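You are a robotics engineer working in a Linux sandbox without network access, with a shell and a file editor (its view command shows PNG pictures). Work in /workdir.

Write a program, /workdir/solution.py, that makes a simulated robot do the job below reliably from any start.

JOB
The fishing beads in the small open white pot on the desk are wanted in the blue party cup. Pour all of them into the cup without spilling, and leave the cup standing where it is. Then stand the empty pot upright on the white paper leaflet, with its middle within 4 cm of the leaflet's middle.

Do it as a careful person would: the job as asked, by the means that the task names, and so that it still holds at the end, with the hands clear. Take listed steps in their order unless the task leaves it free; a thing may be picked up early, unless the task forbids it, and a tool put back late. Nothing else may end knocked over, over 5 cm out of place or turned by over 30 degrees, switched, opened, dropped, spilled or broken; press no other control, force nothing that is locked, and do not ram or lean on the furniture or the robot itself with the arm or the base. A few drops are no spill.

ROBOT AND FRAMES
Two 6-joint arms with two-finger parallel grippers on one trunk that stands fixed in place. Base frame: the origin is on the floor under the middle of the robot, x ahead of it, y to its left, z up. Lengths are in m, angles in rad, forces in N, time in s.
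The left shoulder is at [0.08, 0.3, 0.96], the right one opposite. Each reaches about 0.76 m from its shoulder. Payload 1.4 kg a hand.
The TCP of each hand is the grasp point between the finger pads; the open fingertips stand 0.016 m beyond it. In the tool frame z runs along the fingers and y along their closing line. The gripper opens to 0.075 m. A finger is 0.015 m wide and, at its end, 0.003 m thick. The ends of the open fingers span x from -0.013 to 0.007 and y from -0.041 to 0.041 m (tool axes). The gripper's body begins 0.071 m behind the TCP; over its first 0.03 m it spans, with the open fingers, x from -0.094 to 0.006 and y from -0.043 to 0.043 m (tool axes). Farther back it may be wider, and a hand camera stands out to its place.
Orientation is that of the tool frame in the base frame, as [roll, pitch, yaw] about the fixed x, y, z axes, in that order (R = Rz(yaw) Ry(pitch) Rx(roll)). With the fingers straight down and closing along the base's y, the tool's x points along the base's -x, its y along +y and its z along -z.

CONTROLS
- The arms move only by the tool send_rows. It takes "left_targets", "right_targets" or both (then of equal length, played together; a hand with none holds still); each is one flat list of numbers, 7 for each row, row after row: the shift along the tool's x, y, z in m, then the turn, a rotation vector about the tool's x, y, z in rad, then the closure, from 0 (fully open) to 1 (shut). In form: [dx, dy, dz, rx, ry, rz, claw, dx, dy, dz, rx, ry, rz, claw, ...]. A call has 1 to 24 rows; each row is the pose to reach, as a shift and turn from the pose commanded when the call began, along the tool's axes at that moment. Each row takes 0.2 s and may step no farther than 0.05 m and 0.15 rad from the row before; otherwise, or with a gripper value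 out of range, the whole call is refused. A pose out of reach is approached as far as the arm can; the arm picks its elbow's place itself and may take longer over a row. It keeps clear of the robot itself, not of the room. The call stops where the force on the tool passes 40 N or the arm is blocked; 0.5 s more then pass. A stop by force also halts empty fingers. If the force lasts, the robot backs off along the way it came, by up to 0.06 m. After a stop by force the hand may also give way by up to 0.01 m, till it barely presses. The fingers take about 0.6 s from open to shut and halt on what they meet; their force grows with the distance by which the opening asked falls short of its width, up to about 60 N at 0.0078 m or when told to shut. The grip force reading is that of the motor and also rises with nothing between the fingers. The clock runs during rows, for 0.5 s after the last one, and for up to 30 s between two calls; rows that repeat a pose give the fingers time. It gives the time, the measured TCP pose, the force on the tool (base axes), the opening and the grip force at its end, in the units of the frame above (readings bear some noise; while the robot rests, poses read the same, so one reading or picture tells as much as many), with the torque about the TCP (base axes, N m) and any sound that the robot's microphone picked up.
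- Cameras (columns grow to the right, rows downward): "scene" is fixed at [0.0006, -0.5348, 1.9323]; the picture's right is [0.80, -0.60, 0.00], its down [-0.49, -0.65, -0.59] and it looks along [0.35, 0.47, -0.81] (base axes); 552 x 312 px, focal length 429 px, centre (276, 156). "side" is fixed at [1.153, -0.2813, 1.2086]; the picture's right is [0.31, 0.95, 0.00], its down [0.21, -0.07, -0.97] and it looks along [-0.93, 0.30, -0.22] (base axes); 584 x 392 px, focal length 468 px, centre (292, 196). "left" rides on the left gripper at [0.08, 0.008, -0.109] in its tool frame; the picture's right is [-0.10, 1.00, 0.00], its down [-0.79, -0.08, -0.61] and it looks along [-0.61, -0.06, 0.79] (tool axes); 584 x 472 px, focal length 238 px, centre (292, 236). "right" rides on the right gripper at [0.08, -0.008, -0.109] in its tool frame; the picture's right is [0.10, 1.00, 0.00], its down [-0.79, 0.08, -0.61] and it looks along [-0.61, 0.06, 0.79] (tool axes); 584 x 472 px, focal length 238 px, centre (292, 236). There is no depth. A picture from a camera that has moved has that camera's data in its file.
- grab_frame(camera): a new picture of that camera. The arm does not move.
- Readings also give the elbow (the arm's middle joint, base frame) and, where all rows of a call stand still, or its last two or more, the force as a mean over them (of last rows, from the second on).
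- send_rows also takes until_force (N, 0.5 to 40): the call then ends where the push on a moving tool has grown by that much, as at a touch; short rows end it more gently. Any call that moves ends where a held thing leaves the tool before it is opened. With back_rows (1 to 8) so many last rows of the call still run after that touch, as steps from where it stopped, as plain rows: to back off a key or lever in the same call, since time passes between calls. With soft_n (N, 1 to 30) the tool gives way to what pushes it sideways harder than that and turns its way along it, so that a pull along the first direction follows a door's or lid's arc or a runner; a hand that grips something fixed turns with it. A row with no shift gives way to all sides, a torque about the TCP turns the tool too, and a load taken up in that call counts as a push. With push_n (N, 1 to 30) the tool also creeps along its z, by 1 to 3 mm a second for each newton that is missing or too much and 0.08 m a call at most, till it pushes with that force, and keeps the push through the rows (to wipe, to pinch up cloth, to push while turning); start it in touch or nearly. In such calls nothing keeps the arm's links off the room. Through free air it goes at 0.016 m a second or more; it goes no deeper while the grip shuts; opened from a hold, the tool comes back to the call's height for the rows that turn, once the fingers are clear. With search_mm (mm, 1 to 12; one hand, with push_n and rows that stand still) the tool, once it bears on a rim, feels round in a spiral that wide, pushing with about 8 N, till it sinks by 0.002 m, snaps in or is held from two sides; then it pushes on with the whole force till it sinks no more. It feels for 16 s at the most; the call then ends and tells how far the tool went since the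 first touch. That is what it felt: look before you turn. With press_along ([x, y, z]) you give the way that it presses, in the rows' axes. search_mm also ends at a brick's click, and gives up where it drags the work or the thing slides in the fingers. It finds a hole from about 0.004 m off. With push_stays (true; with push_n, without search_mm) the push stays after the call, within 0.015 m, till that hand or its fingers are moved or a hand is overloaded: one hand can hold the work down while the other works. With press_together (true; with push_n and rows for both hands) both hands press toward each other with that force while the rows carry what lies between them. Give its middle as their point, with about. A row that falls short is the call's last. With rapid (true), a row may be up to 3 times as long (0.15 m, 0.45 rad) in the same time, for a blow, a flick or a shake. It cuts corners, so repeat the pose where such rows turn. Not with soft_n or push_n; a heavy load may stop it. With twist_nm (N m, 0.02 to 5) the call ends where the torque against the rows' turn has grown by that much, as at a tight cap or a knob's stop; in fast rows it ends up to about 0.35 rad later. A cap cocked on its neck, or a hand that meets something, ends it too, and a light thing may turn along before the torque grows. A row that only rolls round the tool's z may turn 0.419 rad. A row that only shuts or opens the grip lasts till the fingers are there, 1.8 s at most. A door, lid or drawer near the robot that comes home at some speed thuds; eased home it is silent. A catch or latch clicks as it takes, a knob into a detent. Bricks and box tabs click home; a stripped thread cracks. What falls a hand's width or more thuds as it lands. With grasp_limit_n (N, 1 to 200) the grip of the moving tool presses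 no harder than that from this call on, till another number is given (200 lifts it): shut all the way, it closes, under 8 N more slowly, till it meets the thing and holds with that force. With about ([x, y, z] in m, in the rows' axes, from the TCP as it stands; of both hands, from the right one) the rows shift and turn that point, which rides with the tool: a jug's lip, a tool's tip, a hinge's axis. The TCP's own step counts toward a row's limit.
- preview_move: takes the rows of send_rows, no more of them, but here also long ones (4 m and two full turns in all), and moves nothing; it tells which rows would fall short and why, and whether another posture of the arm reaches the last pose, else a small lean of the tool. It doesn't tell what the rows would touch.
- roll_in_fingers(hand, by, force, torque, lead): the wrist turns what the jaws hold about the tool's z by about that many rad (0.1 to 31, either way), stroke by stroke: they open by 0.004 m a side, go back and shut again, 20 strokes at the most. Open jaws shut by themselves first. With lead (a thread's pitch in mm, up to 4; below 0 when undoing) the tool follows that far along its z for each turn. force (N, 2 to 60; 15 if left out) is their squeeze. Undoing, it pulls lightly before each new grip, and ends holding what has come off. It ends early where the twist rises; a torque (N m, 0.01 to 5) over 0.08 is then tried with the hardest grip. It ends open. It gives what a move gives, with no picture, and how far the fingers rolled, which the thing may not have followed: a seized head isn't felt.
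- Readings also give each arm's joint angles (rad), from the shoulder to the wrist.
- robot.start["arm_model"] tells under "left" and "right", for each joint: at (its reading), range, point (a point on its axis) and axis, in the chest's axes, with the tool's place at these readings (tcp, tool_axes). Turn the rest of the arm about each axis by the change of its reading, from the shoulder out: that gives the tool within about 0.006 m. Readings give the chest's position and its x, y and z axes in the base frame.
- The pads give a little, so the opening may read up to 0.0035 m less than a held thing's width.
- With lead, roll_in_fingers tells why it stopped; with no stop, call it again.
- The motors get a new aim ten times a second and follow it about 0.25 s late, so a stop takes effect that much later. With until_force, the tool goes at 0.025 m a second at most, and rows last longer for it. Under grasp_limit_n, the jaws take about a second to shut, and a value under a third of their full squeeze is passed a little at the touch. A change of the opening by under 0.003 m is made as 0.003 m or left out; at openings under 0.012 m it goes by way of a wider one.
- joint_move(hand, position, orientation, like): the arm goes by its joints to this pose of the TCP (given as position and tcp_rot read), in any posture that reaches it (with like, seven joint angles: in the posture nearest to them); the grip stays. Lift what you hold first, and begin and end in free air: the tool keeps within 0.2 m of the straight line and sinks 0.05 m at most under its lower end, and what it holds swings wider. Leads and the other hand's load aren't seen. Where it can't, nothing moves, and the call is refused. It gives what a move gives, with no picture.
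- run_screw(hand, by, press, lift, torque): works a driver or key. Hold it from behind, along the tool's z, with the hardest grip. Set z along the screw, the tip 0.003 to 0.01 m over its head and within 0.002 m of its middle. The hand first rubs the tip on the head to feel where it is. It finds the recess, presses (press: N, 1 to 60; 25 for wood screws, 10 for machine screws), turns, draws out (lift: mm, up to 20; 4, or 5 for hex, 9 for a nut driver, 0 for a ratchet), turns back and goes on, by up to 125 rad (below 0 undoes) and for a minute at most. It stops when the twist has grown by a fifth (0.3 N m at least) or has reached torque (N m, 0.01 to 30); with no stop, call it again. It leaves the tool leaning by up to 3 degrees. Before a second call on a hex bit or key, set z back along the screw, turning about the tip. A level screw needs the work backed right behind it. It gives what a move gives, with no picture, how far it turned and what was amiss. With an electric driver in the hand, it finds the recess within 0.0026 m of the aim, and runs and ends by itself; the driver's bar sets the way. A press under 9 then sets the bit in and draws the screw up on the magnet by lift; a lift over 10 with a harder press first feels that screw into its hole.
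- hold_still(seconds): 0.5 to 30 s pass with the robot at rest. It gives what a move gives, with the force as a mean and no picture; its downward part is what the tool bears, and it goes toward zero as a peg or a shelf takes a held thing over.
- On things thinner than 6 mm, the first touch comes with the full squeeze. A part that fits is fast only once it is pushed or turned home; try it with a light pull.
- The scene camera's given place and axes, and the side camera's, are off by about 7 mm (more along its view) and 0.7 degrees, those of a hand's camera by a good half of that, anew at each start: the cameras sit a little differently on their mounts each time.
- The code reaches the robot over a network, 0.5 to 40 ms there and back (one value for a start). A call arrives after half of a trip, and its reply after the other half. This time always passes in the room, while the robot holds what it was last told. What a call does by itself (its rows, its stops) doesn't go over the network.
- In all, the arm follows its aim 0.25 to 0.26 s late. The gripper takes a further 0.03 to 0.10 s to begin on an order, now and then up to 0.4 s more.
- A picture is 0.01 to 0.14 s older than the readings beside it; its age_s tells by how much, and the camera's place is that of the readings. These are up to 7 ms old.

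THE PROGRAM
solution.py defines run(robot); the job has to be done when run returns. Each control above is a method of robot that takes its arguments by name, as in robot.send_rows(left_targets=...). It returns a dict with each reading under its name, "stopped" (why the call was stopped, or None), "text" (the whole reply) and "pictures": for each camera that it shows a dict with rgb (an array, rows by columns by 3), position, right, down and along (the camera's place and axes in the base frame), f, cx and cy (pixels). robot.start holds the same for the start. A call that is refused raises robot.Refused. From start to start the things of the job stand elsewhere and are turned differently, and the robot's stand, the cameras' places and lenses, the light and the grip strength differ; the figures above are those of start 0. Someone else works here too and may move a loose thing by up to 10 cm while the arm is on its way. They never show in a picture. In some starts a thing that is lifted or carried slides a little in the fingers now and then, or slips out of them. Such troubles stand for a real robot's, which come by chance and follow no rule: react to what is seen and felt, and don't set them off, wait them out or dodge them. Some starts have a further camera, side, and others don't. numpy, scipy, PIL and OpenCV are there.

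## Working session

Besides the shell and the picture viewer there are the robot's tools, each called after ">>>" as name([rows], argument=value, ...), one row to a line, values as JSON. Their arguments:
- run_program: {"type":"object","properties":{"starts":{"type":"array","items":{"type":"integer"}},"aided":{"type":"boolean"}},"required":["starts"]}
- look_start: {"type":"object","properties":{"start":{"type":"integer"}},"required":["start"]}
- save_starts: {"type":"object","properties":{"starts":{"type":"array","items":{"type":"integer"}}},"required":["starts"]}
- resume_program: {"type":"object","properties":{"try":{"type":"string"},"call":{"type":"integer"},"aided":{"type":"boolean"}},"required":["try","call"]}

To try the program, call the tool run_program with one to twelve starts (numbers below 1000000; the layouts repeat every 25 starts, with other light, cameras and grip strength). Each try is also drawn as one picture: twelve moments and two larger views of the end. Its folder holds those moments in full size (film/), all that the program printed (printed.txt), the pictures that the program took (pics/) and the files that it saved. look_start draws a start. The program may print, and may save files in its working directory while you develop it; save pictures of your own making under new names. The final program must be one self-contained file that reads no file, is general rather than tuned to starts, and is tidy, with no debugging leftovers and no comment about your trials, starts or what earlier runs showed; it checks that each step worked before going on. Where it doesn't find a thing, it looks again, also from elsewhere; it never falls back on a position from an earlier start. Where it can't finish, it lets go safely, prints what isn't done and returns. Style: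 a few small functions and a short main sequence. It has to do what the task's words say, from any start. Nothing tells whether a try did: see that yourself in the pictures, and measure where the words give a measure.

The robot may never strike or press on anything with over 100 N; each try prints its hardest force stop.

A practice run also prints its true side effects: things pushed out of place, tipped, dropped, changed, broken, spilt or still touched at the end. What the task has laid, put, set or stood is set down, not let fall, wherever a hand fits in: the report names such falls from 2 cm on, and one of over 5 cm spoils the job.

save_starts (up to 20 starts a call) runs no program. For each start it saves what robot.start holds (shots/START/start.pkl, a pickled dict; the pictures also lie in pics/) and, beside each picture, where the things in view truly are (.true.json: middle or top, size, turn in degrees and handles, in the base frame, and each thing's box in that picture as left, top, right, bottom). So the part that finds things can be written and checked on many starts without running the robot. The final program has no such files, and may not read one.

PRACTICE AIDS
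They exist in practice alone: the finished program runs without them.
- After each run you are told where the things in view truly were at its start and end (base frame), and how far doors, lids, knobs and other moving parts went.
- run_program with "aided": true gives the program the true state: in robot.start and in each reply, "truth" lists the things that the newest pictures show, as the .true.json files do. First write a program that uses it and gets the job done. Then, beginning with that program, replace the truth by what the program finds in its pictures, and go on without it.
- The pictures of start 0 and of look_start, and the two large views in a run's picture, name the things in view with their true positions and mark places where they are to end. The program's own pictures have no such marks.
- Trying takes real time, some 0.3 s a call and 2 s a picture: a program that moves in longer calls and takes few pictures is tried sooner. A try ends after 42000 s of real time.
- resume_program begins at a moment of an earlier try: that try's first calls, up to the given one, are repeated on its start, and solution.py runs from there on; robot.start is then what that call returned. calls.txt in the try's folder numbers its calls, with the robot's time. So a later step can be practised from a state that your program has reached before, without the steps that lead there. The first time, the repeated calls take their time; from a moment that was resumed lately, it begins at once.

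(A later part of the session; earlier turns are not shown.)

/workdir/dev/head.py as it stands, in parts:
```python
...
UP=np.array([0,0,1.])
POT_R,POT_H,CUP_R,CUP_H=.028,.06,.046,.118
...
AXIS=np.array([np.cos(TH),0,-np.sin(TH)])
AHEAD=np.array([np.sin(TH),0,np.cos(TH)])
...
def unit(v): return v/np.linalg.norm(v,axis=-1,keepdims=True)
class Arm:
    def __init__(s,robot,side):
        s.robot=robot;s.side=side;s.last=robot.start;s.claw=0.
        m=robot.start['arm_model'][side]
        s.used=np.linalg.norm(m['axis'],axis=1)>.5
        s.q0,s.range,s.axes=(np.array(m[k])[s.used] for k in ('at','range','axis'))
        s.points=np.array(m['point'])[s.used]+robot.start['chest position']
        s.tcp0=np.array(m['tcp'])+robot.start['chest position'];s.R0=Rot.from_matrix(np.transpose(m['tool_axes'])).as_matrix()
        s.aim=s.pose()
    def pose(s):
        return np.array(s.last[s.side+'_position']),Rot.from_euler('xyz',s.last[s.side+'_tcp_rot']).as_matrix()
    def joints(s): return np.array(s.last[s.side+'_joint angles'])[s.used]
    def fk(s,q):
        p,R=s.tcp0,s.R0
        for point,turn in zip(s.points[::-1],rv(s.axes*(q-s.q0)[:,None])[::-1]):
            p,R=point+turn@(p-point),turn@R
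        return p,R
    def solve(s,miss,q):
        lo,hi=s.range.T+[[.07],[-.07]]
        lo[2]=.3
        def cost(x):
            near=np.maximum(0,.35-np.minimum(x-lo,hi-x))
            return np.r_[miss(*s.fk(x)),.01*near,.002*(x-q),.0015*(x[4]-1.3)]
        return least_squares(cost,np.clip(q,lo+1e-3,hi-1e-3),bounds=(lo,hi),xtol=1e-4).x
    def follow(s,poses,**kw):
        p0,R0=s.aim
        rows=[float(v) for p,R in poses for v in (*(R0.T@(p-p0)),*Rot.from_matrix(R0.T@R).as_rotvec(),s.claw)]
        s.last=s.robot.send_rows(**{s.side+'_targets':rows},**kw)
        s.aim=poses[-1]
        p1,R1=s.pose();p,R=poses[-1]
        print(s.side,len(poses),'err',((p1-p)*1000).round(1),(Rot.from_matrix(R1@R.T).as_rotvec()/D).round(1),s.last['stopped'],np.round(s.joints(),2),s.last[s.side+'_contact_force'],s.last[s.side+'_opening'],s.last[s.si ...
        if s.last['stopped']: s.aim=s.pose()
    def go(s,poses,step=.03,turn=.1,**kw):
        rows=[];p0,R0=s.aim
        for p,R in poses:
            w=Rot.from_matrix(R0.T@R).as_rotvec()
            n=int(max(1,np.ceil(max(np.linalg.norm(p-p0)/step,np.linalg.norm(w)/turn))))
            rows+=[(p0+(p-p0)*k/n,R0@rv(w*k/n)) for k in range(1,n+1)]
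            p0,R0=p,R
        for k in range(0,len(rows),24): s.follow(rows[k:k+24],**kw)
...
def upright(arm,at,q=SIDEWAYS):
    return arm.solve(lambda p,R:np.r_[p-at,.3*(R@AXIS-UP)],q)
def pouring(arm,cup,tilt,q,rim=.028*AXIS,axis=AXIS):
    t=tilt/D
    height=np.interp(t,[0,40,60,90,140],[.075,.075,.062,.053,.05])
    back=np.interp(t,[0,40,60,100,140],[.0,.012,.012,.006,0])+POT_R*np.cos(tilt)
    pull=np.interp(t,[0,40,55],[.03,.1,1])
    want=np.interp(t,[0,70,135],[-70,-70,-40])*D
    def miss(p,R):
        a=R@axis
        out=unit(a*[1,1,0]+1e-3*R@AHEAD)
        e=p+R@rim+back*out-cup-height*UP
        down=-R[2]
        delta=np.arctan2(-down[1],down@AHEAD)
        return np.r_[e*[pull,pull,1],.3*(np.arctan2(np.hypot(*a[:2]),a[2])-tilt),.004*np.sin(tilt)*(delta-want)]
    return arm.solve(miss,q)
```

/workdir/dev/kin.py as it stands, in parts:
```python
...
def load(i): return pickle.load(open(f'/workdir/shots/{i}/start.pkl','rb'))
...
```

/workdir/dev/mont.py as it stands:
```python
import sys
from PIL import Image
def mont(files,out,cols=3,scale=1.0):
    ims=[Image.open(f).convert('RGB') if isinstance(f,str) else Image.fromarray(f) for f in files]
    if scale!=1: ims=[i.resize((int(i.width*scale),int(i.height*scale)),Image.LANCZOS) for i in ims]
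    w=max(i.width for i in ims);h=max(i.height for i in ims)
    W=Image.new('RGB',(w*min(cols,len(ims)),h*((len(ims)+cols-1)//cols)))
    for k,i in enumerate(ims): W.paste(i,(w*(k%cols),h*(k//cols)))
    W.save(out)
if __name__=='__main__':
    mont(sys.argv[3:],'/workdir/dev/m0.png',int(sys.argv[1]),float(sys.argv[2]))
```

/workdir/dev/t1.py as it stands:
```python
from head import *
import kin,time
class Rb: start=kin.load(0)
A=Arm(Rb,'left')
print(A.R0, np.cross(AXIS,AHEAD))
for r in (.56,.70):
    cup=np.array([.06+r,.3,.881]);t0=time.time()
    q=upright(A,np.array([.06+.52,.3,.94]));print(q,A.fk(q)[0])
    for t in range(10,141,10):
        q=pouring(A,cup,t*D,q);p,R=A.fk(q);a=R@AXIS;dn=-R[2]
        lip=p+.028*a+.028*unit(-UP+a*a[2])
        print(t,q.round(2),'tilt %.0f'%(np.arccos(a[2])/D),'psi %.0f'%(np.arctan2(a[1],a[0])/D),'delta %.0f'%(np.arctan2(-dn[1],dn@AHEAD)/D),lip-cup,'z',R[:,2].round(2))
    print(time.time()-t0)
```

View /workdir/dev/m0.png

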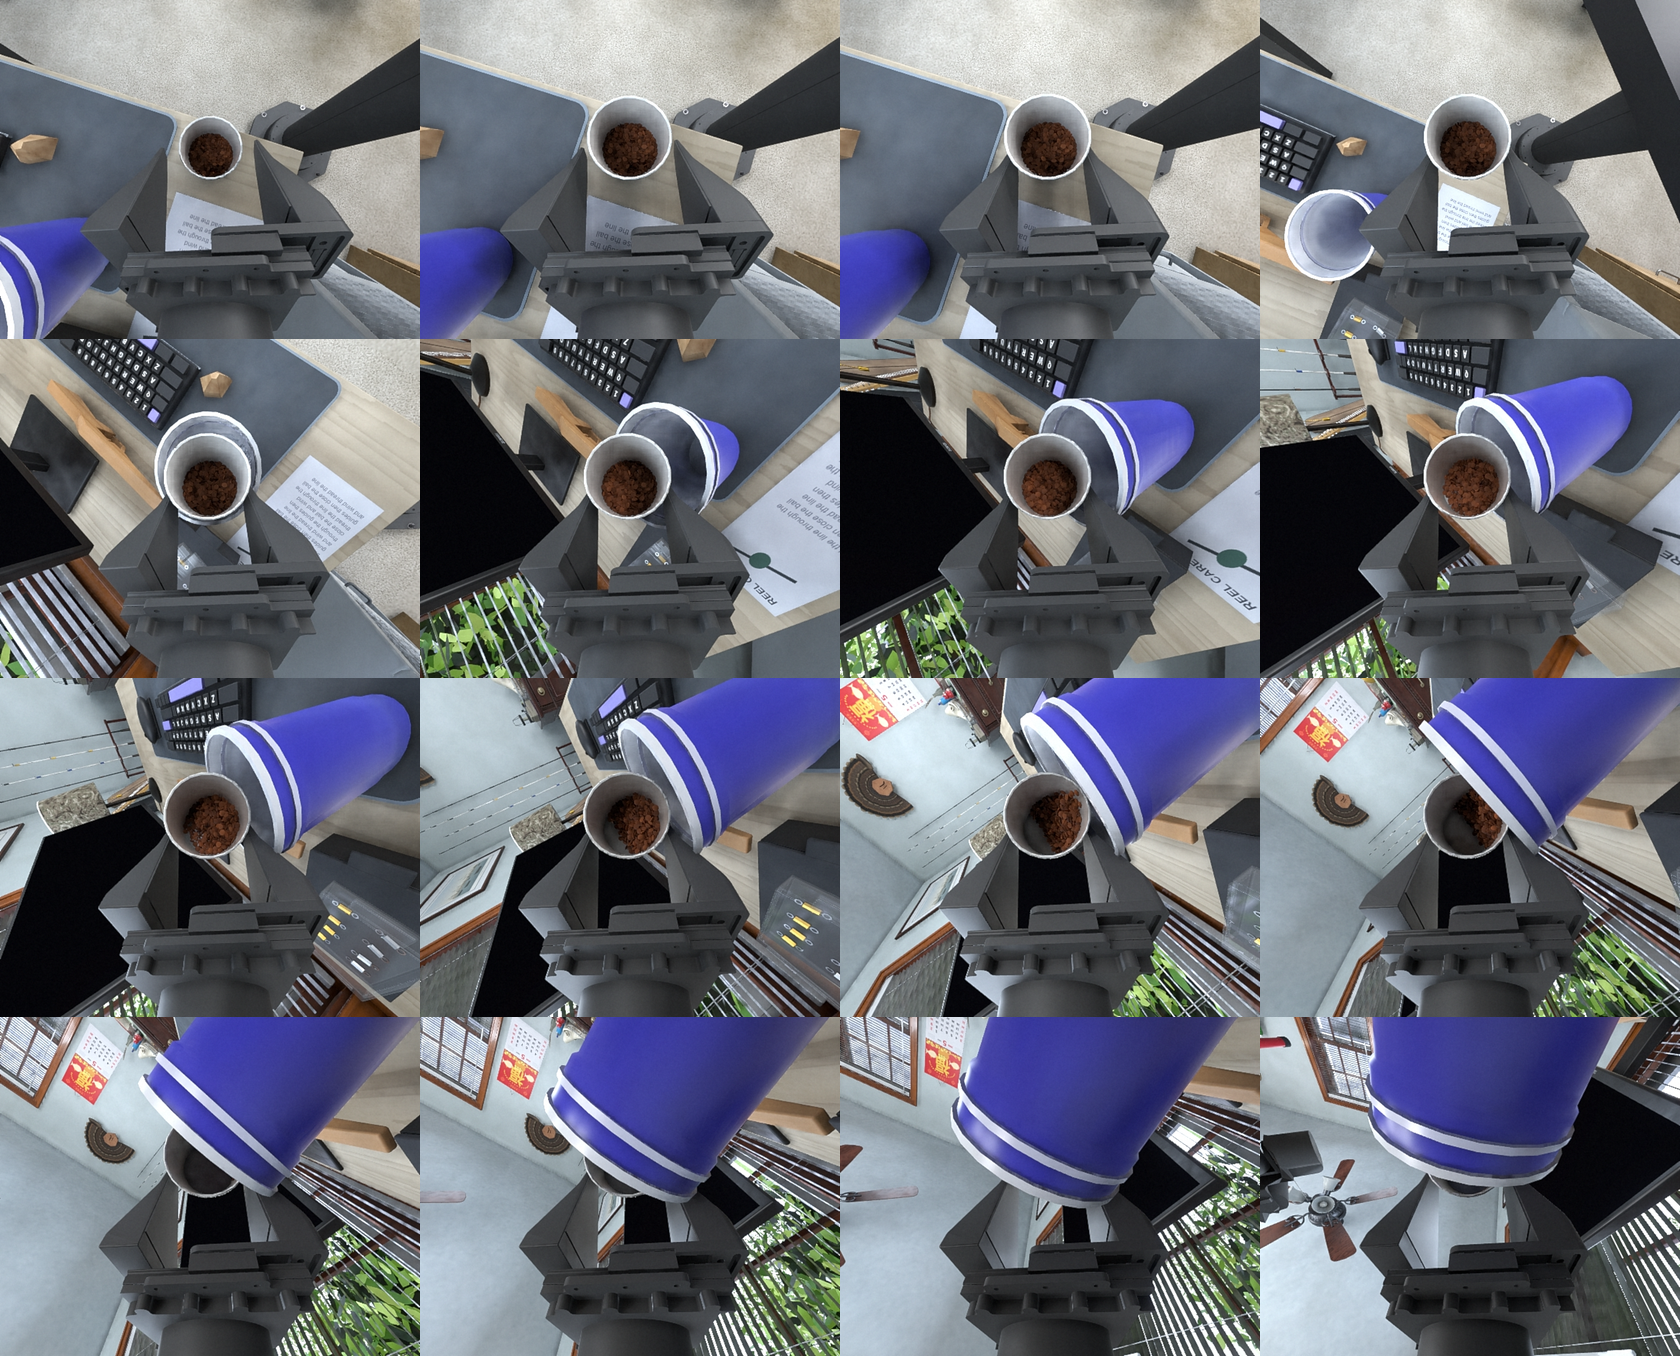

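View /workdir/runs/005_start14/film.png

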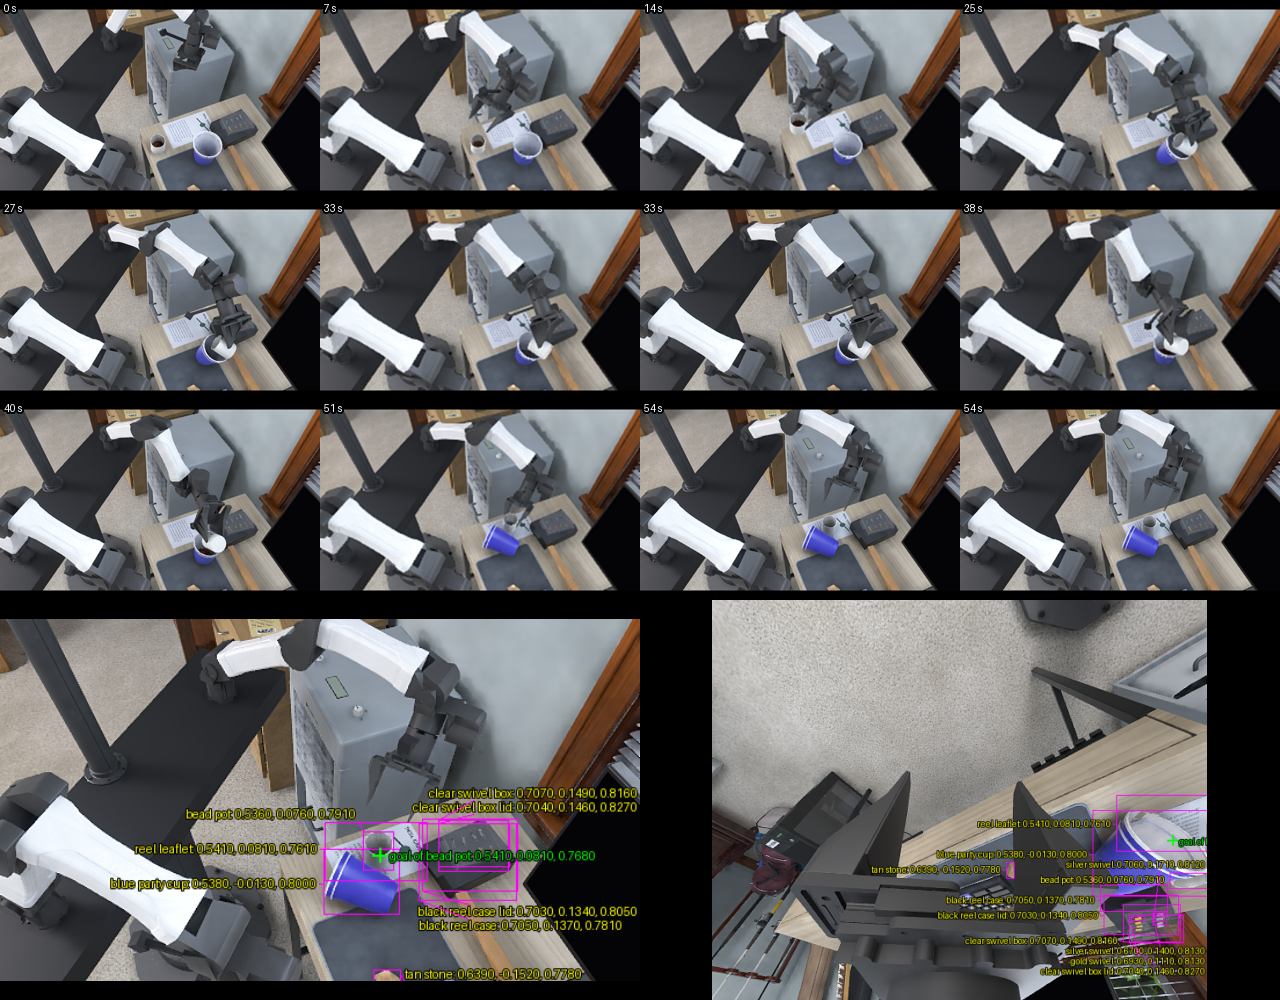

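```bash
cd /workdir/dev; cat > e2.py <<'E'
from head import *
import sys
log=pickle.load(open(sys.argv[1]+'/log.pkl','rb'))
off=None
for tag,c,r,last in log:
    if c!='left':continue
    T={t['name']:t for t in r['truth']}
    p=np.array(last['left_position']);R=Rot.from_euler('xyz',last['left_tcp_rot']).as_matrix()
    pot=T.get('bead pot');cup=T.get('blue party cup',{})
    if tag=='grip': off=R.T@(pot['centre']-p);ax=R[2]
    if off is not None and pot:
        print(tag,'true-read',((pot['centre']-p-R@off)*1000).round(0),'tilt',pot['tilt'],round(np.arccos((R@ax)[2])/D),'cup',cup.get('centre'),cup.get('tilt'),'cam',(R.T@(r['pictures'][c]['position']-p)).round(4),np.round(last['left_joint angles'],2))
E
python3 e2.py ../runs/005_start14
```

```text
grip true-read [ 0. -0. -0.] tilt 0 0 cup [0.629, -0.021, 0.822] 0 cam [ 0.081  0.007 -0.109] [0.46 1.16 0.   1.04 0.88 0.87 1.66]
lift true-read [-0. -1. -4.] tilt 2 1 cup [0.629, -0.021, 0.822] 0 cam [ 0.081  0.008 -0.109] [0.46 0.9  0.   0.9  1.22 0.89 1.78]
tau20 true-read [ -8.  -5. -21.] tilt 17 19 cup [0.627, -0.012, 0.826] 9 cam [ 0.08   0.008 -0.109] [0.29 1.13 0.   0.61 0.89 1.09 1.93]
tau30 true-read [ -3.  -2. -15.] tilt 28 28 cup [0.635, -0.011, 0.827] 11 cam [ 0.081  0.008 -0.109] [0.31 1.16 0.   0.59 0.75 1.18 1.91]
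tau40 true-read [ -4.  -1. -21.] tilt 38 39 cup [0.642, -0.012, 0.828] 15 cam [ 0.08   0.008 -0.109] [0.32 1.16 0.   0.6  0.64 1.26 1.81]
tau50 true-read [ -2.  -2. -24.] tilt 48 49 cup [0.65, -0.014, 0.829] 20 cam [ 0.081  0.008 -0.109] [0.34 1.15 0.   0.64 0.51 1.34 1.69]
tau60 true-read [ -2.  -1. -25.] tilt 58 59 cup [0.65, -0.017, 0.829] 19 cam [ 0.081  0.007 -0.109] [0.34 1.14 0.   0.68 0.42 1.32 1.48]
tau70 true-read [ -2.  -2. -25.] tilt 68 70 cup [0.647, -0.022, 0.828] 16 cam [ 0.081  0.007 -0.109] [0.34 1.14 0.   0.73 0.25 1.21 1.29]
tau80 true-read [ -1.  -1. -27.] tilt 78 80 cup [0.645, -0.024, 0.827] 14 cam [ 0.081  0.007 -0.109] [0.34 1.13 0.   0.8  0.11 1.14 1.12]
tau90 true-read [  2.   1. -29.] tilt 88 90 cup [0.64, -0.022, 0.826] 10 cam [ 0.081  0.007 -0.109] [ 0.34  1.09  0.    0.92 -0.06  1.08  0.95]
tau100 true-read [  4.   0. -31.] tilt 97 99 cup [0.637, -0.021, 0.825] 8 cam [ 0.08   0.007 -0.109] [ 0.34  1.03  0.    1.08 -0.26  1.06  0.83]
tau110 true-read [  8.  -0. -33.] tilt 107 109 cup [0.635, -0.019, 0.825] 5 cam [ 0.081  0.007 -0.109] [ 0.34  0.99  0.    1.25 -0.51  1.06  0.74]
tau120 true-read [ 12.  -2. -35.] tilt 116 118 cup [0.632, -0.018, 0.823] 2 cam [ 0.081  0.007 -0.109] [ 0.36  0.96  0.    1.42 -0.78  1.1   0.67]
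tau130 true-read [ 16.  -3. -35.] tilt 125 128 cup [0.63, -0.018, 0.822] 0 cam [ 0.08   0.007 -0.109] [ 0.37  0.96  0.    1.52 -1.02  1.16  0.59]
tau140 true-read [ 18.  -6. -34.] tilt 136 139 cup [0.63, -0.018, 0.822] 0 cam [ 0.08   0.007 -0.109] [ 0.36  0.97  0.    1.56 -1.18  1.04  0.4 ]
over true-read [  8. -10.  13.] tilt 2 1 cup [0.538, -0.019, 0.802] 84 cam [ 0.081  0.008 -0.11 ] [0.16 0.91 0.   0.91 1.19 0.9  1.78]
low true-read [ 0. -9.  2.] tilt 2 1 cup [0.538, -0.009, 0.801] 84 cam [ 0.081  0.008 -0.109] [0.16 1.11 0.   1.03 0.95 0.89 1.66]
down true-read [ 0. -9.  0.] tilt 2 1 cup [0.538, -0.014, 0.801] 84 cam [ 0.081  0.008 -0.109] [0.16 1.12 0.   1.03 0.94 0.89 1.66]
open true-read [ -4.  -6. -19.] tilt 0 1 cup [0.538, -0.013, 0.8] 84 cam [ 0.081  0.008 -0.109] [0.16 1.12 0.   1.03 0.94 0.88 1.66]
end true-read [  -5.   -6. -146.] tilt 0 1 cup [0.538, -0.013, 0.8] 84 cam [ 0.081  0.008 -0.109] [0.16 0.92 0.   0.91 1.2  0.88 1.76]
```

```bash
cd /workdir; python3 - <<'E'
s=open('dev/head.py').read()
i=s.index('def pouring')
s=s[:i]+'''def pouring(arm,cup,tilt,q,gap,rim=.028*AXIS,axis=AXIS):
    t=tilt/D
    height=gap+POT_R*np.sin(tilt)+np.interp(t,[0,45,60,75,90],[.06,.04,.02,.009,0])
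    back=np.interp(t,[0,40,100,130],[.0,.013,.013,.004])+POT_R*np.cos(tilt)
    pull=np.interp(t,[0,45,65],[.03,.06,1])
    def miss(p,R):
        a=R@axis
        out=unit(a*[1,1,0]+1e-3*R@AHEAD)
        e=p+R@rim+back*out-cup-height*UP
        down=-R[2]
        delta=np.arctan2(-down[1],down@AHEAD)
        return np.r_[e*[pull,pull,1],.3*(np.arctan2(np.hypot(*a[:2]),a[2])-tilt),.006*np.sin(tilt)*(delta+55*D)]
    return arm.solve(miss,q)
'''
s=s.replace("print(s.side,len(poses)","LOG.append(' '.join(map(str,(s.side,len(poses)").replace("('left','right','chest','clock'))])","('left','right','chest','clock'))]))))")
s=s.replace("class Arm:","LOG=[]\nclass Arm:")
open('dev/head.py','w').write(s)
E
cat > dev/x3.py <<'E'
def run(robot):
    T={t['name']:t for t in robot.start['truth']}
    L=Arm(robot,'left')
    log=[]
    def snap(tag,*cams):
        for c in cams or ['left']:
            r=robot.grab_frame(camera=c)
            T.update({t['name']:t for t in r['truth']})
            log.append(dict(tag=tag,cam=c,pic={k:v for k,v in r['pictures'][c].items() if k!='rgb'},truth=dict(T),pose=L.pose(),aim=L.aim,opening=L.last['left_opening'],q=L.joints()))
        LOG.append('   '+tag+' '+str([(T[n]['centre'],T[n].get('tilt')) for n in ('bead pot','blue party cup','reel leaflet')])+str(L.pose()[0]))
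    at=lambda n:np.array(T[n]['centre'])
    def up(at,**kw): 
        q=upright(L,at);L.go([L.fk(q)],**kw);return q
    try:
        up(np.array([.50,.26,.96]));snap('lookA')
        up(np.array([.48,.12,.97]));snap('lookB')
        for h in (.15,.075,.035,-.002):
            up(at('bead pot')+[0,0,h]);snap(f'h{h}')
        L.claw=1;L.go([L.aim],grasp_limit_n=20);snap('grip')
        p,R=L.pose();off=R.T@(at('bead pot')-p);rim=off+.03*AXIS
        pot=at('bead pot')
        up(pot+[0,0,.04],step=.015);snap('lift0')
        q=up(pot+[0,0,.18],step=.02);snap('lift')
        bias=lambda:at('bead pot')-L.aim[0]-L.aim[1]@off
        t0=20
        for t,gap in ((45,.07),(62,.045),(74,.03),(86,.025),(98,.025),(110,.025),(125,.03)):
            poses=[];cup=at('blue party cup')+[0,0,.059]-bias()
            for k in np.linspace(t0,t,5)[1:]:
                q=pouring(L,cup,k*D,q,gap,rim);poses.append(L.fk(q))
            L.go(poses,step=.015,turn=.05 if t<80 else .02);t0=t
            snap(f'tau{t}')
        poses=[]
        for t in range(115,50,-10):
            q=pouring(L,cup,t*D,q,.06,rim);poses.append(L.fk(q))
        L.go(poses);snap('back')
        poses=[]
        for t in range(45,10,-10):
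            q=pouring(L,cup,t*D,q,.07,rim);poses.append(L.fk(q))
        L.go(poses)
        leaf=at('reel leaflet')
        up(leaf+[-.02,.05,.22]);snap('over')
        up(leaf+[0,0,.12]-bias());snap('mid')
        up(leaf+[0,0,.06]-bias());snap('low')
        for k in range(12):
            L.go([(L.aim[0]-[0,0,.005],L.aim[1])]*2)
            if L.last['left_contact_force'][2]>6:break
        snap('down')
        L.claw=0;L.go([L.aim]);snap('open')
        up(L.aim[0]+[0,0,.08]);snap('end0')
        up(leaf+[0,.13,.2]);snap('end','left','scene')
    finally:
        pickle.dump(log,open('log.pkl','wb'));open('log.txt','w').write('\n'.join(LOG))
E
cat dev/head.py dev/x3.py > solution.py; cd dev; sed -i 's/cup,t\*D,q)/cup,t*D,q,.025)/; s/range(10,141,10)/range(25,126,20)/' t1.py; python3 t1.py
```

```text
[[-1.     0.011 -0.013]
 [ 0.011  1.     0.008]
 [ 0.013  0.008 -1.   ]] [ 0. -1.  0.]
[-0.272  0.884  0.984  1.17   0.879  1.732] [0.58 0.3  0.94]
25 [-0.25  0.96  0.76  1.01  1.15  1.65] tilt 25 psi -126 delta -58 [-0.     0.007  0.074] z [ 0.45 -0.31 -0.84]
45 [-0.21  0.94  0.78  0.86  1.27  1.36] tilt 45 psi -136 delta -54 [0.011 0.009 0.065] z [ 0.56 -0.19 -0.81]
65 [-0.2   0.92  0.93  0.58  1.12  0.9 ] tilt 65 psi -161 delta -52 [0.012 0.004 0.041] z [ 0.67 -0.31 -0.68]
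85 [-0.22  0.89  1.12  0.23  0.82  0.59] tilt 85 psi 177 delta -52 [ 0.013 -0.001  0.028] z [ 0.7  -0.54 -0.46]
105 [-0.25  0.9   1.28 -0.18  0.49  0.48] tilt 105 psi 161 delta -50 [ 0.011 -0.004  0.025] z [ 0.63 -0.75 -0.2 ]
125 [-0.27  0.89  1.64 -1.08  0.52  0.71] tilt 125 psi 162 delta -44 [ 0.005 -0.002  0.025] z [ 0.71 -0.7   0.06]
0.08005261421203613
[-0.272  0.884  0.984  1.17   0.879  1.732] [0.58 0.3  0.94]
25 [-0.21  1.11  0.58  0.87  1.17  1.92] tilt 25 psi -130 delta -74 [-0.082  0.006  0.074] z [ 0.58 -0.27 -0.77]
45 [-0.16  1.13  0.58  0.61  1.42  1.84] tilt 45 psi -127 delta -73 [-0.034  0.011  0.065] z [ 0.74 -0.04 -0.68]
65 [-0.09  1.19  0.6   0.35  1.71  1.69] tilt 65 psi -120 delta -69 [0.006 0.011 0.041] z [ 0.82  0.21 -0.53]
85 [-0.07  1.18  0.65  0.18  1.68  1.2 ] tilt 85 psi -133 delta -56 [0.009 0.01  0.028] z [ 0.89  0.18 -0.43]
105 [-0.12  1.16  0.87 -0.27  1.32  0.85] tilt 105 psi -157 delta -53 [0.011 0.005 0.025] z [ 0.97 -0.14 -0.18]
125 [-0.15  1.2   1.05 -0.81  1.09  0.77] tilt 125 psi -168 delta -52 [0.005 0.001 0.025] z [ 0.94 -0.32  0.12]
0.09779906272888184
```

>>> run_program(starts=[14,22,3], aided=true)

```text
start 14: the program ran to its end; ended at 68 s after 61 calls; force stops 0; side effects: none; picture: runs/006_start14/film.png
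truly, at the start (base frame, m): bead pot middle [0.455, -0.05, 0.79], turned -169.0 degrees; blue party cup middle [0.629, -0.021, 0.822], turned -45.0 degrees; reel leaflet middle [0.541, 0.081, 0.761], turned -45.0 degrees; humidity dial middle [0.359, 0.433, 0.798], turned to 0.0 degrees (shut 0.0, open 180.0); tan stone middle [0.639, -0.152, 0.778], turned -25.0 degrees; silver swivel middle [0.67, 0.14, 0.813], turned -66.0 degrees; control key middle [0.684, -0.182, 0.783], slid to -0.0 (shut 0.0, open 0.003); alt key middle [0.709, -0.207, 0.783], slid to -0.0 (shut 0.0, open 0.003); left shift key middle [0.701, -0.168, 0.783], slid to -0.0 (shut 0.0, open 0.003); clear swivel box lid middle [0.704, 0.146, 0.827], turned to -0.0 degrees (shut 0.0, open 110.0); clear swivel box middle [0.707, 0.149, 0.816], turned -51.0 degrees; black reel case lid middle [0.703, 0.134, 0.805], turned to -0.0 degrees (shut 0.0, open 110.0); z key middle [0.723, -0.19, 0.783], slid to -0.0 (shut 0.0, open 0.003); caps key middle [0.713, -0.151, 0.783], slid to -0.0 (shut 0.0, open 0.003); black reel case middle [0.705, 0.137, 0.781], turned -41.0 degrees; dehumidifier power button middle [0.19, 0.588, 0.796], slid to -0.0 (shut 0.0, open 0.003)
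truly, at the end (base frame, m): bead pot middle [0.543, 0.075, 0.791], turned -152.0 degrees; blue party cup middle [0.629, -0.021, 0.822], turned -45.0 degrees; reel leaflet middle [0.541, 0.081, 0.761], turned -45.0 degrees; silver swivel middle [0.67, 0.14, 0.813], turned -66.0 degrees; silver swivel middle [0.688, 0.154, 0.813], turned -65.0 degrees; clear swivel box lid middle [0.704, 0.146, 0.827], turned to -0.0 degrees (shut 0.0, open 110.0); silver swivel middle [0.706, 0.171, 0.812], turned -42.0 degrees; clear swivel box middle [0.707, 0.149, 0.816], turned -51.0 degrees; silver swivel middle [0.719, 0.184, 0.812], turned -49.0 degrees; gold swivel middle [0.693, 0.111, 0.813], turned -46.0 degrees; black reel case lid middle [0.703, 0.134, 0.805], turned to -0.0 degrees (shut 0.0, open 110.0); gold swivel middle [0.713, 0.127, 0.813], turned -50.0 degrees; gold swivel middle [0.728, 0.142, 0.813], turned -54.0 degrees; black reel case middle [0.705, 0.137, 0.781], turned -41.0 degrees; gold swivel middle [0.746, 0.153, 0.812], turned -57.0 degrees; tan stone middle [0.639, -0.152, 0.778], turned -25.0 degrees
truly, parts that move: humidity dial turns from 0 (shut) to 180 (open) degrees: 0 at the start, 0 to 0 on the way, 0 at the end; control key slides from 0 (shut) to 3 (open) mm: -0 at the start, -0 to -0 on the way, -0 at the end; alt key slides from 0 (shut) to 3 (open) mm: -0 at the start, -0 to -0 on the way, -0 at the end; left shift key slides from 0 (shut) to 3 (open) mm: -0 at the start, -0 to -0 on the way, -0 at the end; clear swivel box lid turns from 0 (shut) to 110 (open) degrees: -0 at the start, -0 to -0 on the way, -0 at the end; black reel case lid turns from 0 (shut) to 110 (open) degrees: -0 at the start, -0 to -0 on the way, -0 at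 the end; z key slides from 0 (shut) to 3 (open) mm: -0 at the start, -0 to -0 on the way, -0 at the end; caps key slides from 0 (shut) to 3 (open) mm: -0 at the start, -0 to -0 on the way, -0 at the end

start 22: the program ran to its end; ended at 78 s after 61 calls; force stops 0; side effects: none; picture: runs/006_start22/film.png
truly, at the start (base frame, m): bead pot middle [0.427, -0.038, 0.79], turned 109.0 degrees; blue party cup middle [0.665, -0.057, 0.822], turned -45.0 degrees; reel leaflet middle [0.576, 0.046, 0.761], turned -45.0 degrees; humidity dial middle [0.395, 0.397, 0.798], turned to 0.0 degrees (shut 0.0, open 180.0); tan stone middle [0.674, -0.188, 0.778], turned -25.0 degrees; control key middle [0.72, -0.218, 0.783], slid to -0.0 (shut 0.0, open 0.003); alt key middle [0.745, -0.243, 0.783], slid to -0.0 (shut 0.0, open 0.003); left shift key middle [0.736, -0.203, 0.783], slid to -0.0 (shut 0.0, open 0.003); silver swivel middle [0.706, 0.105, 0.813], turned -66.0 degrees; caps key middle [0.748, -0.187, 0.783], slid to -0.0 (shut 0.0, open 0.003); z key middle [0.758, -0.225, 0.783], slid to -0.0 (shut 0.0, open 0.003); x key middle [0.772, -0.239, 0.783], slid to -0.0 (shut 0.0, open 0.003); a key middle [0.768, -0.206, 0.783], slid to -0.0 (shut 0.0, open 0.003); tab key middle [0.76, -0.17, 0.783], slid to -0.0 (shut 0.0, open 0.003); clear swivel box lid middle [0.74, 0.111, 0.827], turned to -0.0 degrees (shut 0.0, open 110.0); clear swivel box middle [0.743, 0.113, 0.816], turned -51.0 degrees
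truly, at the end (base frame, m): bead pot middle [0.576, 0.042, 0.791], turned 132.0 degrees; blue party cup middle [0.665, -0.057, 0.822], turned -45.0 degrees; reel leaflet middle [0.576, 0.046, 0.761], turned -45.0 degrees; silver swivel middle [0.706, 0.105, 0.813], turned -66.0 degrees; silver swivel middle [0.724, 0.119, 0.813], turned -65.0 degrees; clear swivel box lid middle [0.74, 0.111, 0.827], turned to -0.0 degrees (shut 0.0, open 110.0); silver swivel middle [0.741, 0.136, 0.812], turned -42.0 degrees; clear swivel box middle [0.743, 0.113, 0.816], turned -51.0 degrees; silver swivel middle [0.754, 0.149, 0.812], turned -49.0 degrees; gold swivel middle [0.728, 0.076, 0.813], turned -46.0 degrees; black reel case lid middle [0.739, 0.099, 0.805], turned to -0.0 degrees (shut 0.0, open 110.0); gold swivel middle [0.748, 0.091, 0.813], turned -50.0 degrees; gold swivel middle [0.763, 0.106, 0.813], turned -54.0 degrees; black reel case middle [0.74, 0.101, 0.781], turned -41.0 degrees; gold swivel middle [0.782, 0.118, 0.812], turned -57.0 degrees; tan stone middle [0.674, -0.188, 0.778], turned -25.0 degrees
truly, parts that move: humidity dial turns from 0 (shut) to 180 (open) degrees: 0 at the start, 0 to 0 on the way, 0 at the end; control key slides from 0 (shut) to 3 (open) mm: -0 at the start, -0 to -0 on the way, -0 at the end; alt key slides from 0 (shut) to 3 (open) mm: -0 at the start, -0 to -0 on the way, -0 at the end; left shift key slides from 0 (shut) to 3 (open) mm: -0 at the start, -0 to -0 on the way, -0 at the end; caps key slides from 0 (shut) to 3 (open) mm: -0 at the start, -0 to -0 on the way, -0 at the end; z key slides from 0 (shut) to 3 (open) mm: -0 at the start, -0 to -0 on the way, -0 at the end; x key slides from 0 (shut) to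 3 (open) mm: -0 at the start, -0 to -0 on the way, -0 at the end; a key slides from 0 (shut) to 3 (open) mm: -0 at the start, -0 to -0 on the way, -0 at the end

start 3: the program ran to its end; ended at 65 s after 60 calls; force stops 0; side effects: none; picture: runs/006_start3/film.png
truly, at the start (base frame, m): bead pot middle [0.384, 0.004, 0.79], turned -154.0 degrees; blue party cup middle [0.518, -0.054, 0.822], turned -64.0 degrees; reel leaflet middle [0.506, 0.117, 0.761], turned -45.0 degrees; humidity dial middle [0.324, 0.468, 0.798], turned to 0.0 degrees (shut 0.0, open 180.0); tan stone middle [0.603, -0.117, 0.778], turned -25.0 degrees; silver swivel middle [0.67, 0.206, 0.812], turned -42.0 degrees; clear swivel box lid middle [0.669, 0.182, 0.827], turned to -0.0 degrees (shut 0.0, open 110.0); clear swivel box middle [0.672, 0.184, 0.816], turned -51.0 degrees; control key middle [0.649, -0.147, 0.783], slid to -0.0 (shut 0.0, open 0.003); black reel case lid middle [0.668, 0.17, 0.805], turned to -0.0 degrees (shut 0.0, open 110.0); alt key middle [0.674, -0.172, 0.783], slid to -0.0 (shut 0.0, open 0.003); black reel case middle [0.67, 0.172, 0.781], turned -41.0 degrees; left shift key middle [0.665, -0.132, 0.783], slid to -0.0 (shut 0.0, open 0.003); z key middle [0.687, -0.154, 0.783], slid to -0.0 (shut 0.0, open 0.003); x key middle [0.701, -0.168, 0.783], slid to -0.0 (shut 0.0, open 0.003); caps key middle [0.677, -0.116, 0.783], slid to -0.0 (shut 0.0, open 0.003)
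truly, at the end (base frame, m): bead pot middle [0.514, 0.11, 0.791], turned -127.0 degrees; blue party cup middle [0.518, -0.054, 0.822], turned -64.0 degrees; reel leaflet middle [0.506, 0.117, 0.761], turned -45.0 degrees; silver swivel middle [0.635, 0.175, 0.813], turned -66.0 degrees; silver swivel middle [0.653, 0.19, 0.813], turned -65.0 degrees; clear swivel box lid middle [0.669, 0.182, 0.827], turned to -0.0 degrees (shut 0.0, open 110.0); silver swivel middle [0.67, 0.206, 0.812], turned -42.0 degrees; clear swivel box middle [0.672, 0.184, 0.816], turned -51.0 degrees; silver swivel middle [0.684, 0.219, 0.812], turned -49.0 degrees; gold swivel middle [0.658, 0.146, 0.813], turned -46.0 degrees; black reel case lid middle [0.668, 0.17, 0.805], turned to -0.0 degrees (shut 0.0, open 110.0); gold swivel middle [0.678, 0.162, 0.813], turned -50.0 degrees; gold swivel middle [0.693, 0.177, 0.813], turned -54.0 degrees; black reel case middle [0.67, 0.172, 0.781], turned -41.0 degrees; gold swivel middle [0.711, 0.189, 0.812], turned -57.0 degrees; alt key middle [0.674, -0.172, 0.783], slid to -0.0 (shut 0.0, open 0.003)
truly, parts that move: humidity dial turns from 0 (shut) to 180 (open) degrees: 0 at the start, 0 to 0 on the way, 0 at the end; clear swivel box lid turns from 0 (shut) to 110 (open) degrees: -0 at the start, -0 to -0 on the way, -0 at the end; control key slides from 0 (shut) to 3 (open) mm: -0 at the start, -0 to -0 on the way, -0 at the end; black reel case lid turns from 0 (shut) to 110 (open) degrees: -0 at the start, -0 to -0 on the way, -0 at the end; alt key slides from 0 (shut) to 3 (open) mm: -0 at the start, -0 to -0 on the way, -0 at the end; left shift key slides from 0 (shut) to 3 (open) mm: -0 at the start, -0 to -0 on the way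, -0 at the end; z key slides from 0 (shut) to 3 (open) mm: -0 at the start, -0 to -0 on the way, -0 at the end; x key slides from 0 (shut) to 3 (open) mm: -0 at the start, -0 to -0 on the way, -0 at the end
```

```bash
cd /workdir/dev; cat > data.py <<'E'
import pickle,glob,os,json,numpy as np
from PIL import Image
def run(d):
    d=d if d.startswith('/') else '/workdir/runs/'+d
    log=pickle.load(open(d+'/log.pkl','rb'))
    files=[f for f in sorted(glob.glob(d+'/pics/*.png')) if not os.path.basename(f).startswith('000_')]
    assert len(files)==len(log),(d,len(files),len(log))
    for e,f in zip(log,files):
        e['pic']['rgb']=np.array(Image.open(f).convert('RGB'));e['file']=f;e['run']=os.path.basename(d)
    return log
if __name__=='__main__':
    import sys
    from mont import mont
    log=[e for d in sys.argv[1].split(',') for e in run(d)]
    mont([e['pic']['rgb'] for e in log if e['tag'] in sys.argv[4:] or len(sys.argv)==4],'/workdir/dev/m0.png',int(sys.argv[2]),float(sys.argv[3]))
E
cat > e2.py <<'E'
from head import *
import sys,data
for d in sys.argv[1:]:
  off=None;o=d+' '
  for e in data.run(d):
    p,R=e['pose'];pot=e['truth']['bead pot']
    if e['tag']=='grip': off=R.T@(pot['centre']-p);ax=R[2]
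    if off is not None and e['tag'] in 'lift tau45 tau62 tau74 tau98 tau125 over low'.split():
        o+=f"{e['tag']}{((pot['centre']-p-R@off)*1000).round().astype(int)}t{pot['tilt']-round(np.arccos((R@ax)[2])/D)} "
  print(o)
E
python3 e2.py 006_start14 006_start22 006_start3; grep -A14 ' low' ../runs/006_start22/log.txt | cut -c1-170; python3 data.py 006_start22 5 .6
```

```text
006_start14 lift[ 1 -1 -4]t1 tau45[ -2  -2 -23]t0 tau62[  1  -1 -29]t0 tau74[ -1  -1 -30]t0 tau98[  0  -3 -31]t-1 tau125[ 15  -4 -33]t-2 over[  5 -10   3]t0 low[ 2 -6  1]t-1 
006_start22 lift[ 0  1 -1]t0 tau45[-3  4  4]t0 tau62[-3  6  3]t0 tau74[-2  4  3]t0 tau98[-4  1  7]t1 tau125[-9  2  7]t2 over[-2  2  2]t-1 low[-1  4  1]t-1 
006_start3 lift[-2  0  2]t0 tau45[-4  2  8]t-1 tau62[-4  3  9]t0 tau74[-6  1 10]t0 tau98[-11   2  12]t0 tau125[-17   4  15]t0 over[-3  5  5]t-1 low[-1  6  3]t0 
   low [([0.574, 0.049, 0.827], 0), ([0.665, -0.057, 0.822], 0), ([0.576, 0.046, 0.761], 0)][0.578 0.044 0.828]
left 2 err [ 0.3  2.  -1.7] [0.5 0.5 0.4] None [0.22 1.32 0.62 1.06 0.89 1.81] [-13.7, 1.6, 1.1] 0.0556 15.7 []
left 2 err [-0.5  1.9 -3.8] [0.5 0.4 0.2] None [0.22 1.32 0.64 1.04 0.89 1.8 ] [-11.3, 2.5, 1.0] 0.0556 15.8 []
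left 2 err [ 0.1  3.  -4.3] [0.3 0.2 0.3] None [0.22 1.33 0.66 1.01 0.89 1.8 ] [-11.5, 1.4, 1.0] 0.0556 15.7 []
left 2 err [-0.3  2.3 -3.8] [0.3 0.2 0.2] None [0.22 1.33 0.66 1.   0.89 1.81] [-11.6, 1.5, 0.1] 0.0556 16.1 []
left 2 err [0.8 1.8 0.6] [ 0.3 -0.1  0.1] None [0.22 1.34 0.65 1.   0.89 1.8 ] [5.1, -0.9, -0.9] 0.0556 16.6 []
left 2 err [0.1 2.  0.3] [ 0.3 -0.   0.2] None [0.22 1.34 0.66 0.99 0.89 1.8 ] [-14.4, 3.2, 1.8] 0.0556 16.3 []
left 2 err [0.9 1.4 2.6] [ 0.3 -0.1  0.1] None [0.22 1.36 0.65 0.99 0.89 1.8 ] [-11.4, 1.6, 1.5] 0.0556 15.3 []
left 2 err [ 1.5 -0.2  5.7] [-0.4 -0.4  0.1] None [0.22 1.36 0.66 0.97 0.88 1.8 ] [-4.2, 1.4, 1.2] 0.0556 16.0 []
left 2 err [ 1.9 -0.  10.4] [-0.5 -0.5  0.1] None [0.22 1.36 0.66 0.96 0.88 1.8 ] [-1.7, 0.7, 3.0] 0.0556 16.5 []
left 2 err [ 2.9 -0.4 15.3] [-0.7 -0.9 -0. ] None [0.22 1.36 0.66 0.95 0.88 1.81] [-3.0, 1.1, 2.2] 0.0556 15.6 []
left 2 err [ 3.7 -2.2 20.3] [-1.8 -1.  -0. ] None [0.22 1.37 0.65 0.95 0.86 1.81] [-8.0, 0.4, 3.8] 0.0556 15.6 []
left 2 err [ 5.  -2.1 24.8] [-2.2 -0.9 -0. ] None [0.22 1.38 0.63 0.96 0.85 1.81] [-1.2, 0.8, 5.8] 0.0556 15.5 []
   down [([0.577, 0.043, 0.792], 2), ([0.665, -0.057, 0.822], 0), ([0.576, 0.046, 0.761], 0)][0.582 0.039 0.792]
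left 1 err [ 1.4 -0.4  8.1] [-0.8 -0.2 -0. ] None [0.22 1.4  0.65 0.93 0.87 1.8 ] [1.3, 0.7, 0.8] 0.0745 0.1 []
```

View /workdir/dev/m0.png

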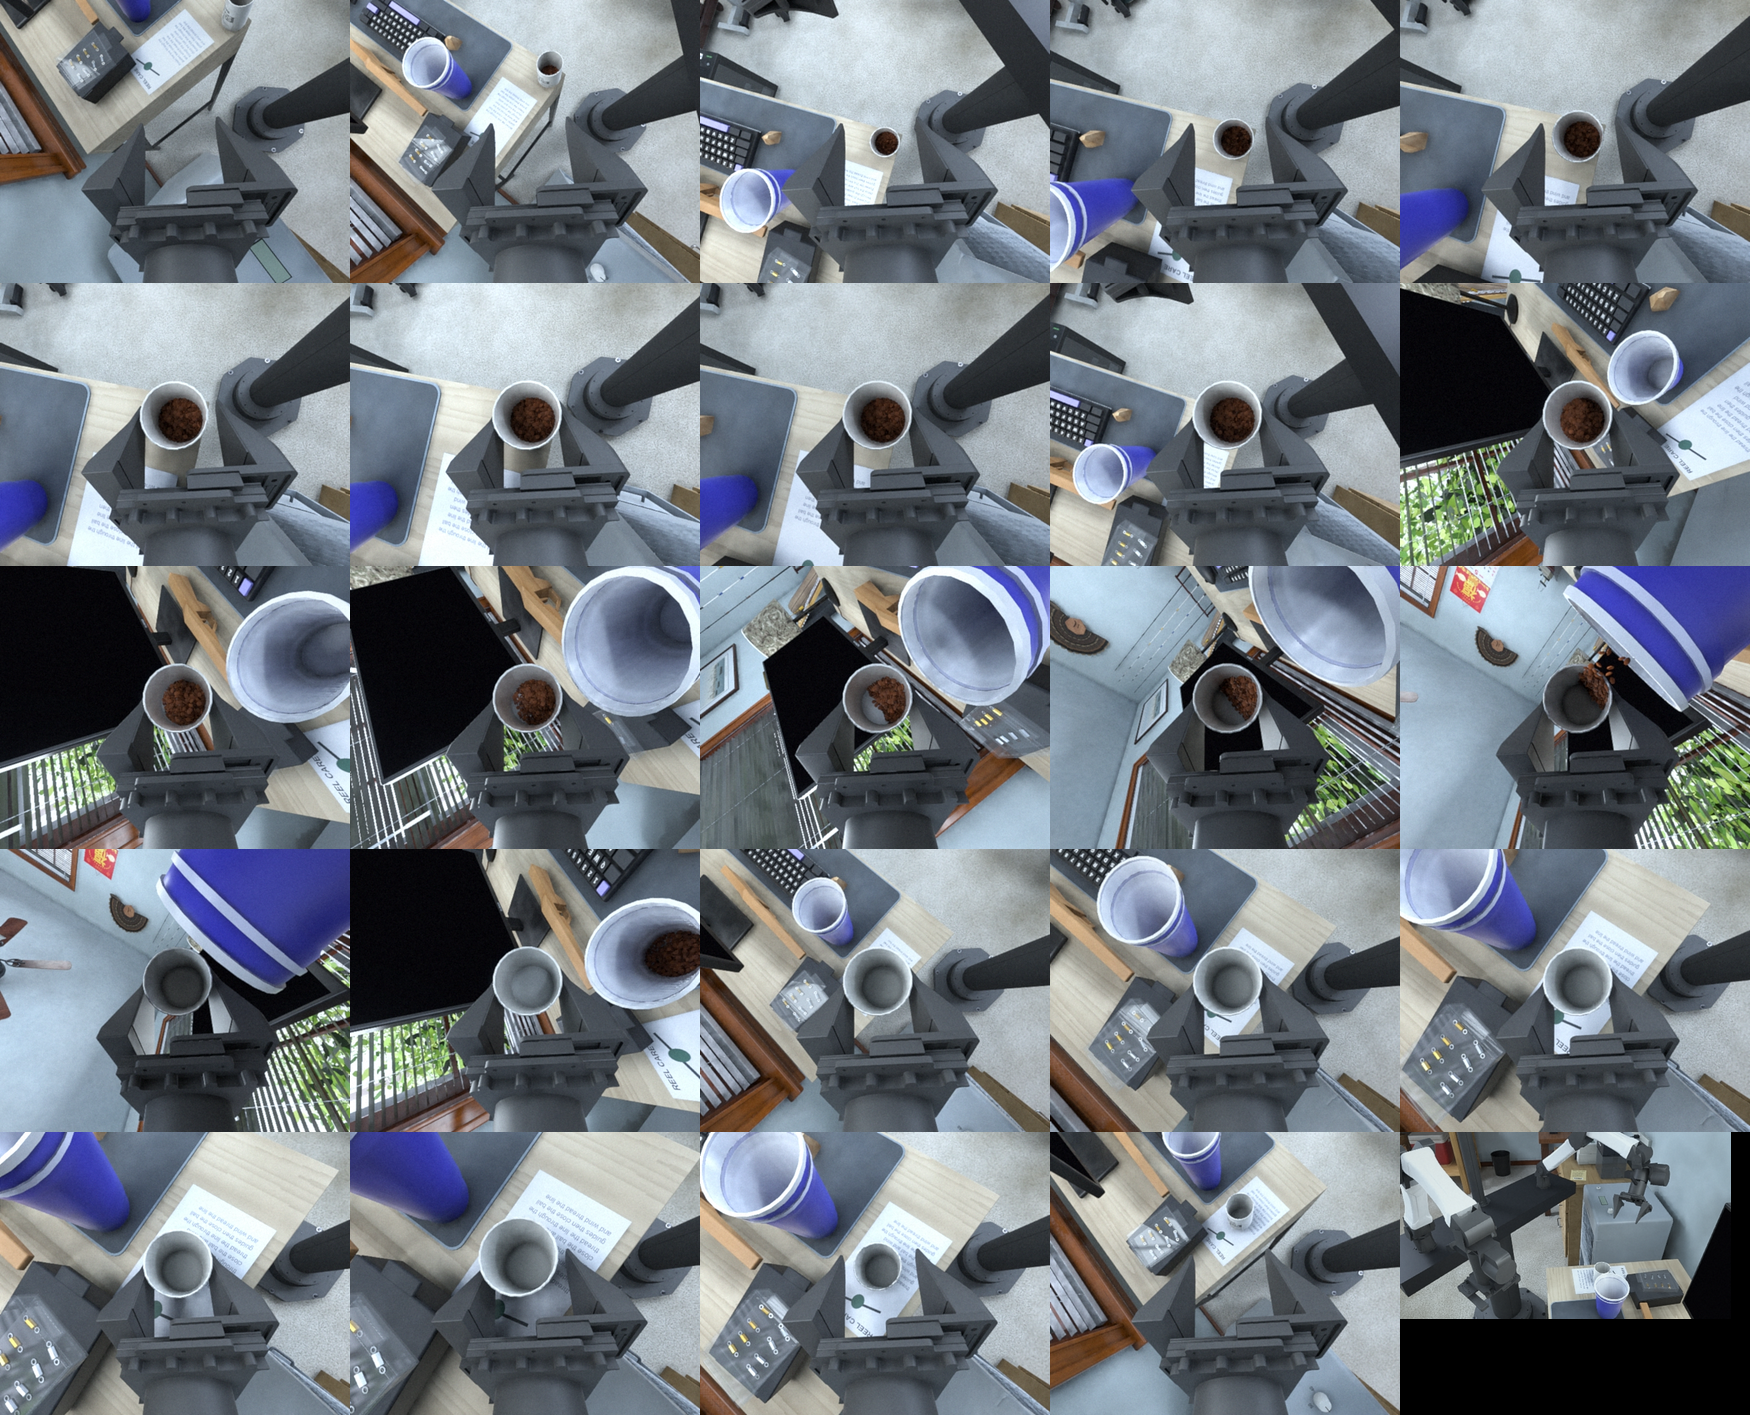

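```bash
cd /workdir/dev; python3 - <<'E'
import data,numpy as np,cv2
from mont import mont
L={e['tag']:e for e in data.run('006_start14')}
out=[]
for t in ('h-0.002','grip'):
    im=L[t]['pic']['rgb'][170:472,70:530]
    im=(255*(im/255.)**.6).astype(np.uint8)
    im=cv2.resize(im,None,fx=1.8,fy=1.8,interpolation=cv2.INTER_CUBIC)
    for x in range(100,530,50): cv2.putText(im,str(x),(int((x-70)*1.8),12),0,.4,(255,0,0));cv2.line(im,(int((x-70)*1.8),0),(int((x-70)*1.8),600),(255,255,0),1)
    for y in range(200,472,50): cv2.putText(im,str(y),(0,int((y-170)*1.8)),0,.4,(255,0,0));cv2.line(im,(0,int((y-170)*1.8)),(900,int((y-170)*1.8)),(255,255,0),1)
    out.append(im);print(L[t]['opening'],L[t]['pic']['f'])
mont(out,'m0.png',2)
E
cd ..; sed -i "s/if L.last\['left_contact_force'\]\[2\]>6:break/if L.pose()[0][2]-L.aim[0][2]>.014:break/; s/up(leaf+\[-.02,.05,.22\]);snap('over')/up(leaf+[-.04,.17,.21]);snap('over')/; s/up(np.array(\[.50,.26,.96\]));snap('lookA')/up(np.array([.47,.2,.97]));snap('lookA')/; s/up(np.array(\[.48,.12,.97\]));snap('lookB')/up(np.array([.48,.09,.97]));snap('lookB')/" dev/x3.py; cat dev/head.py dev/x3.py > solution.py
```

```text
0.0749 237.8
0.0553 237.8
```

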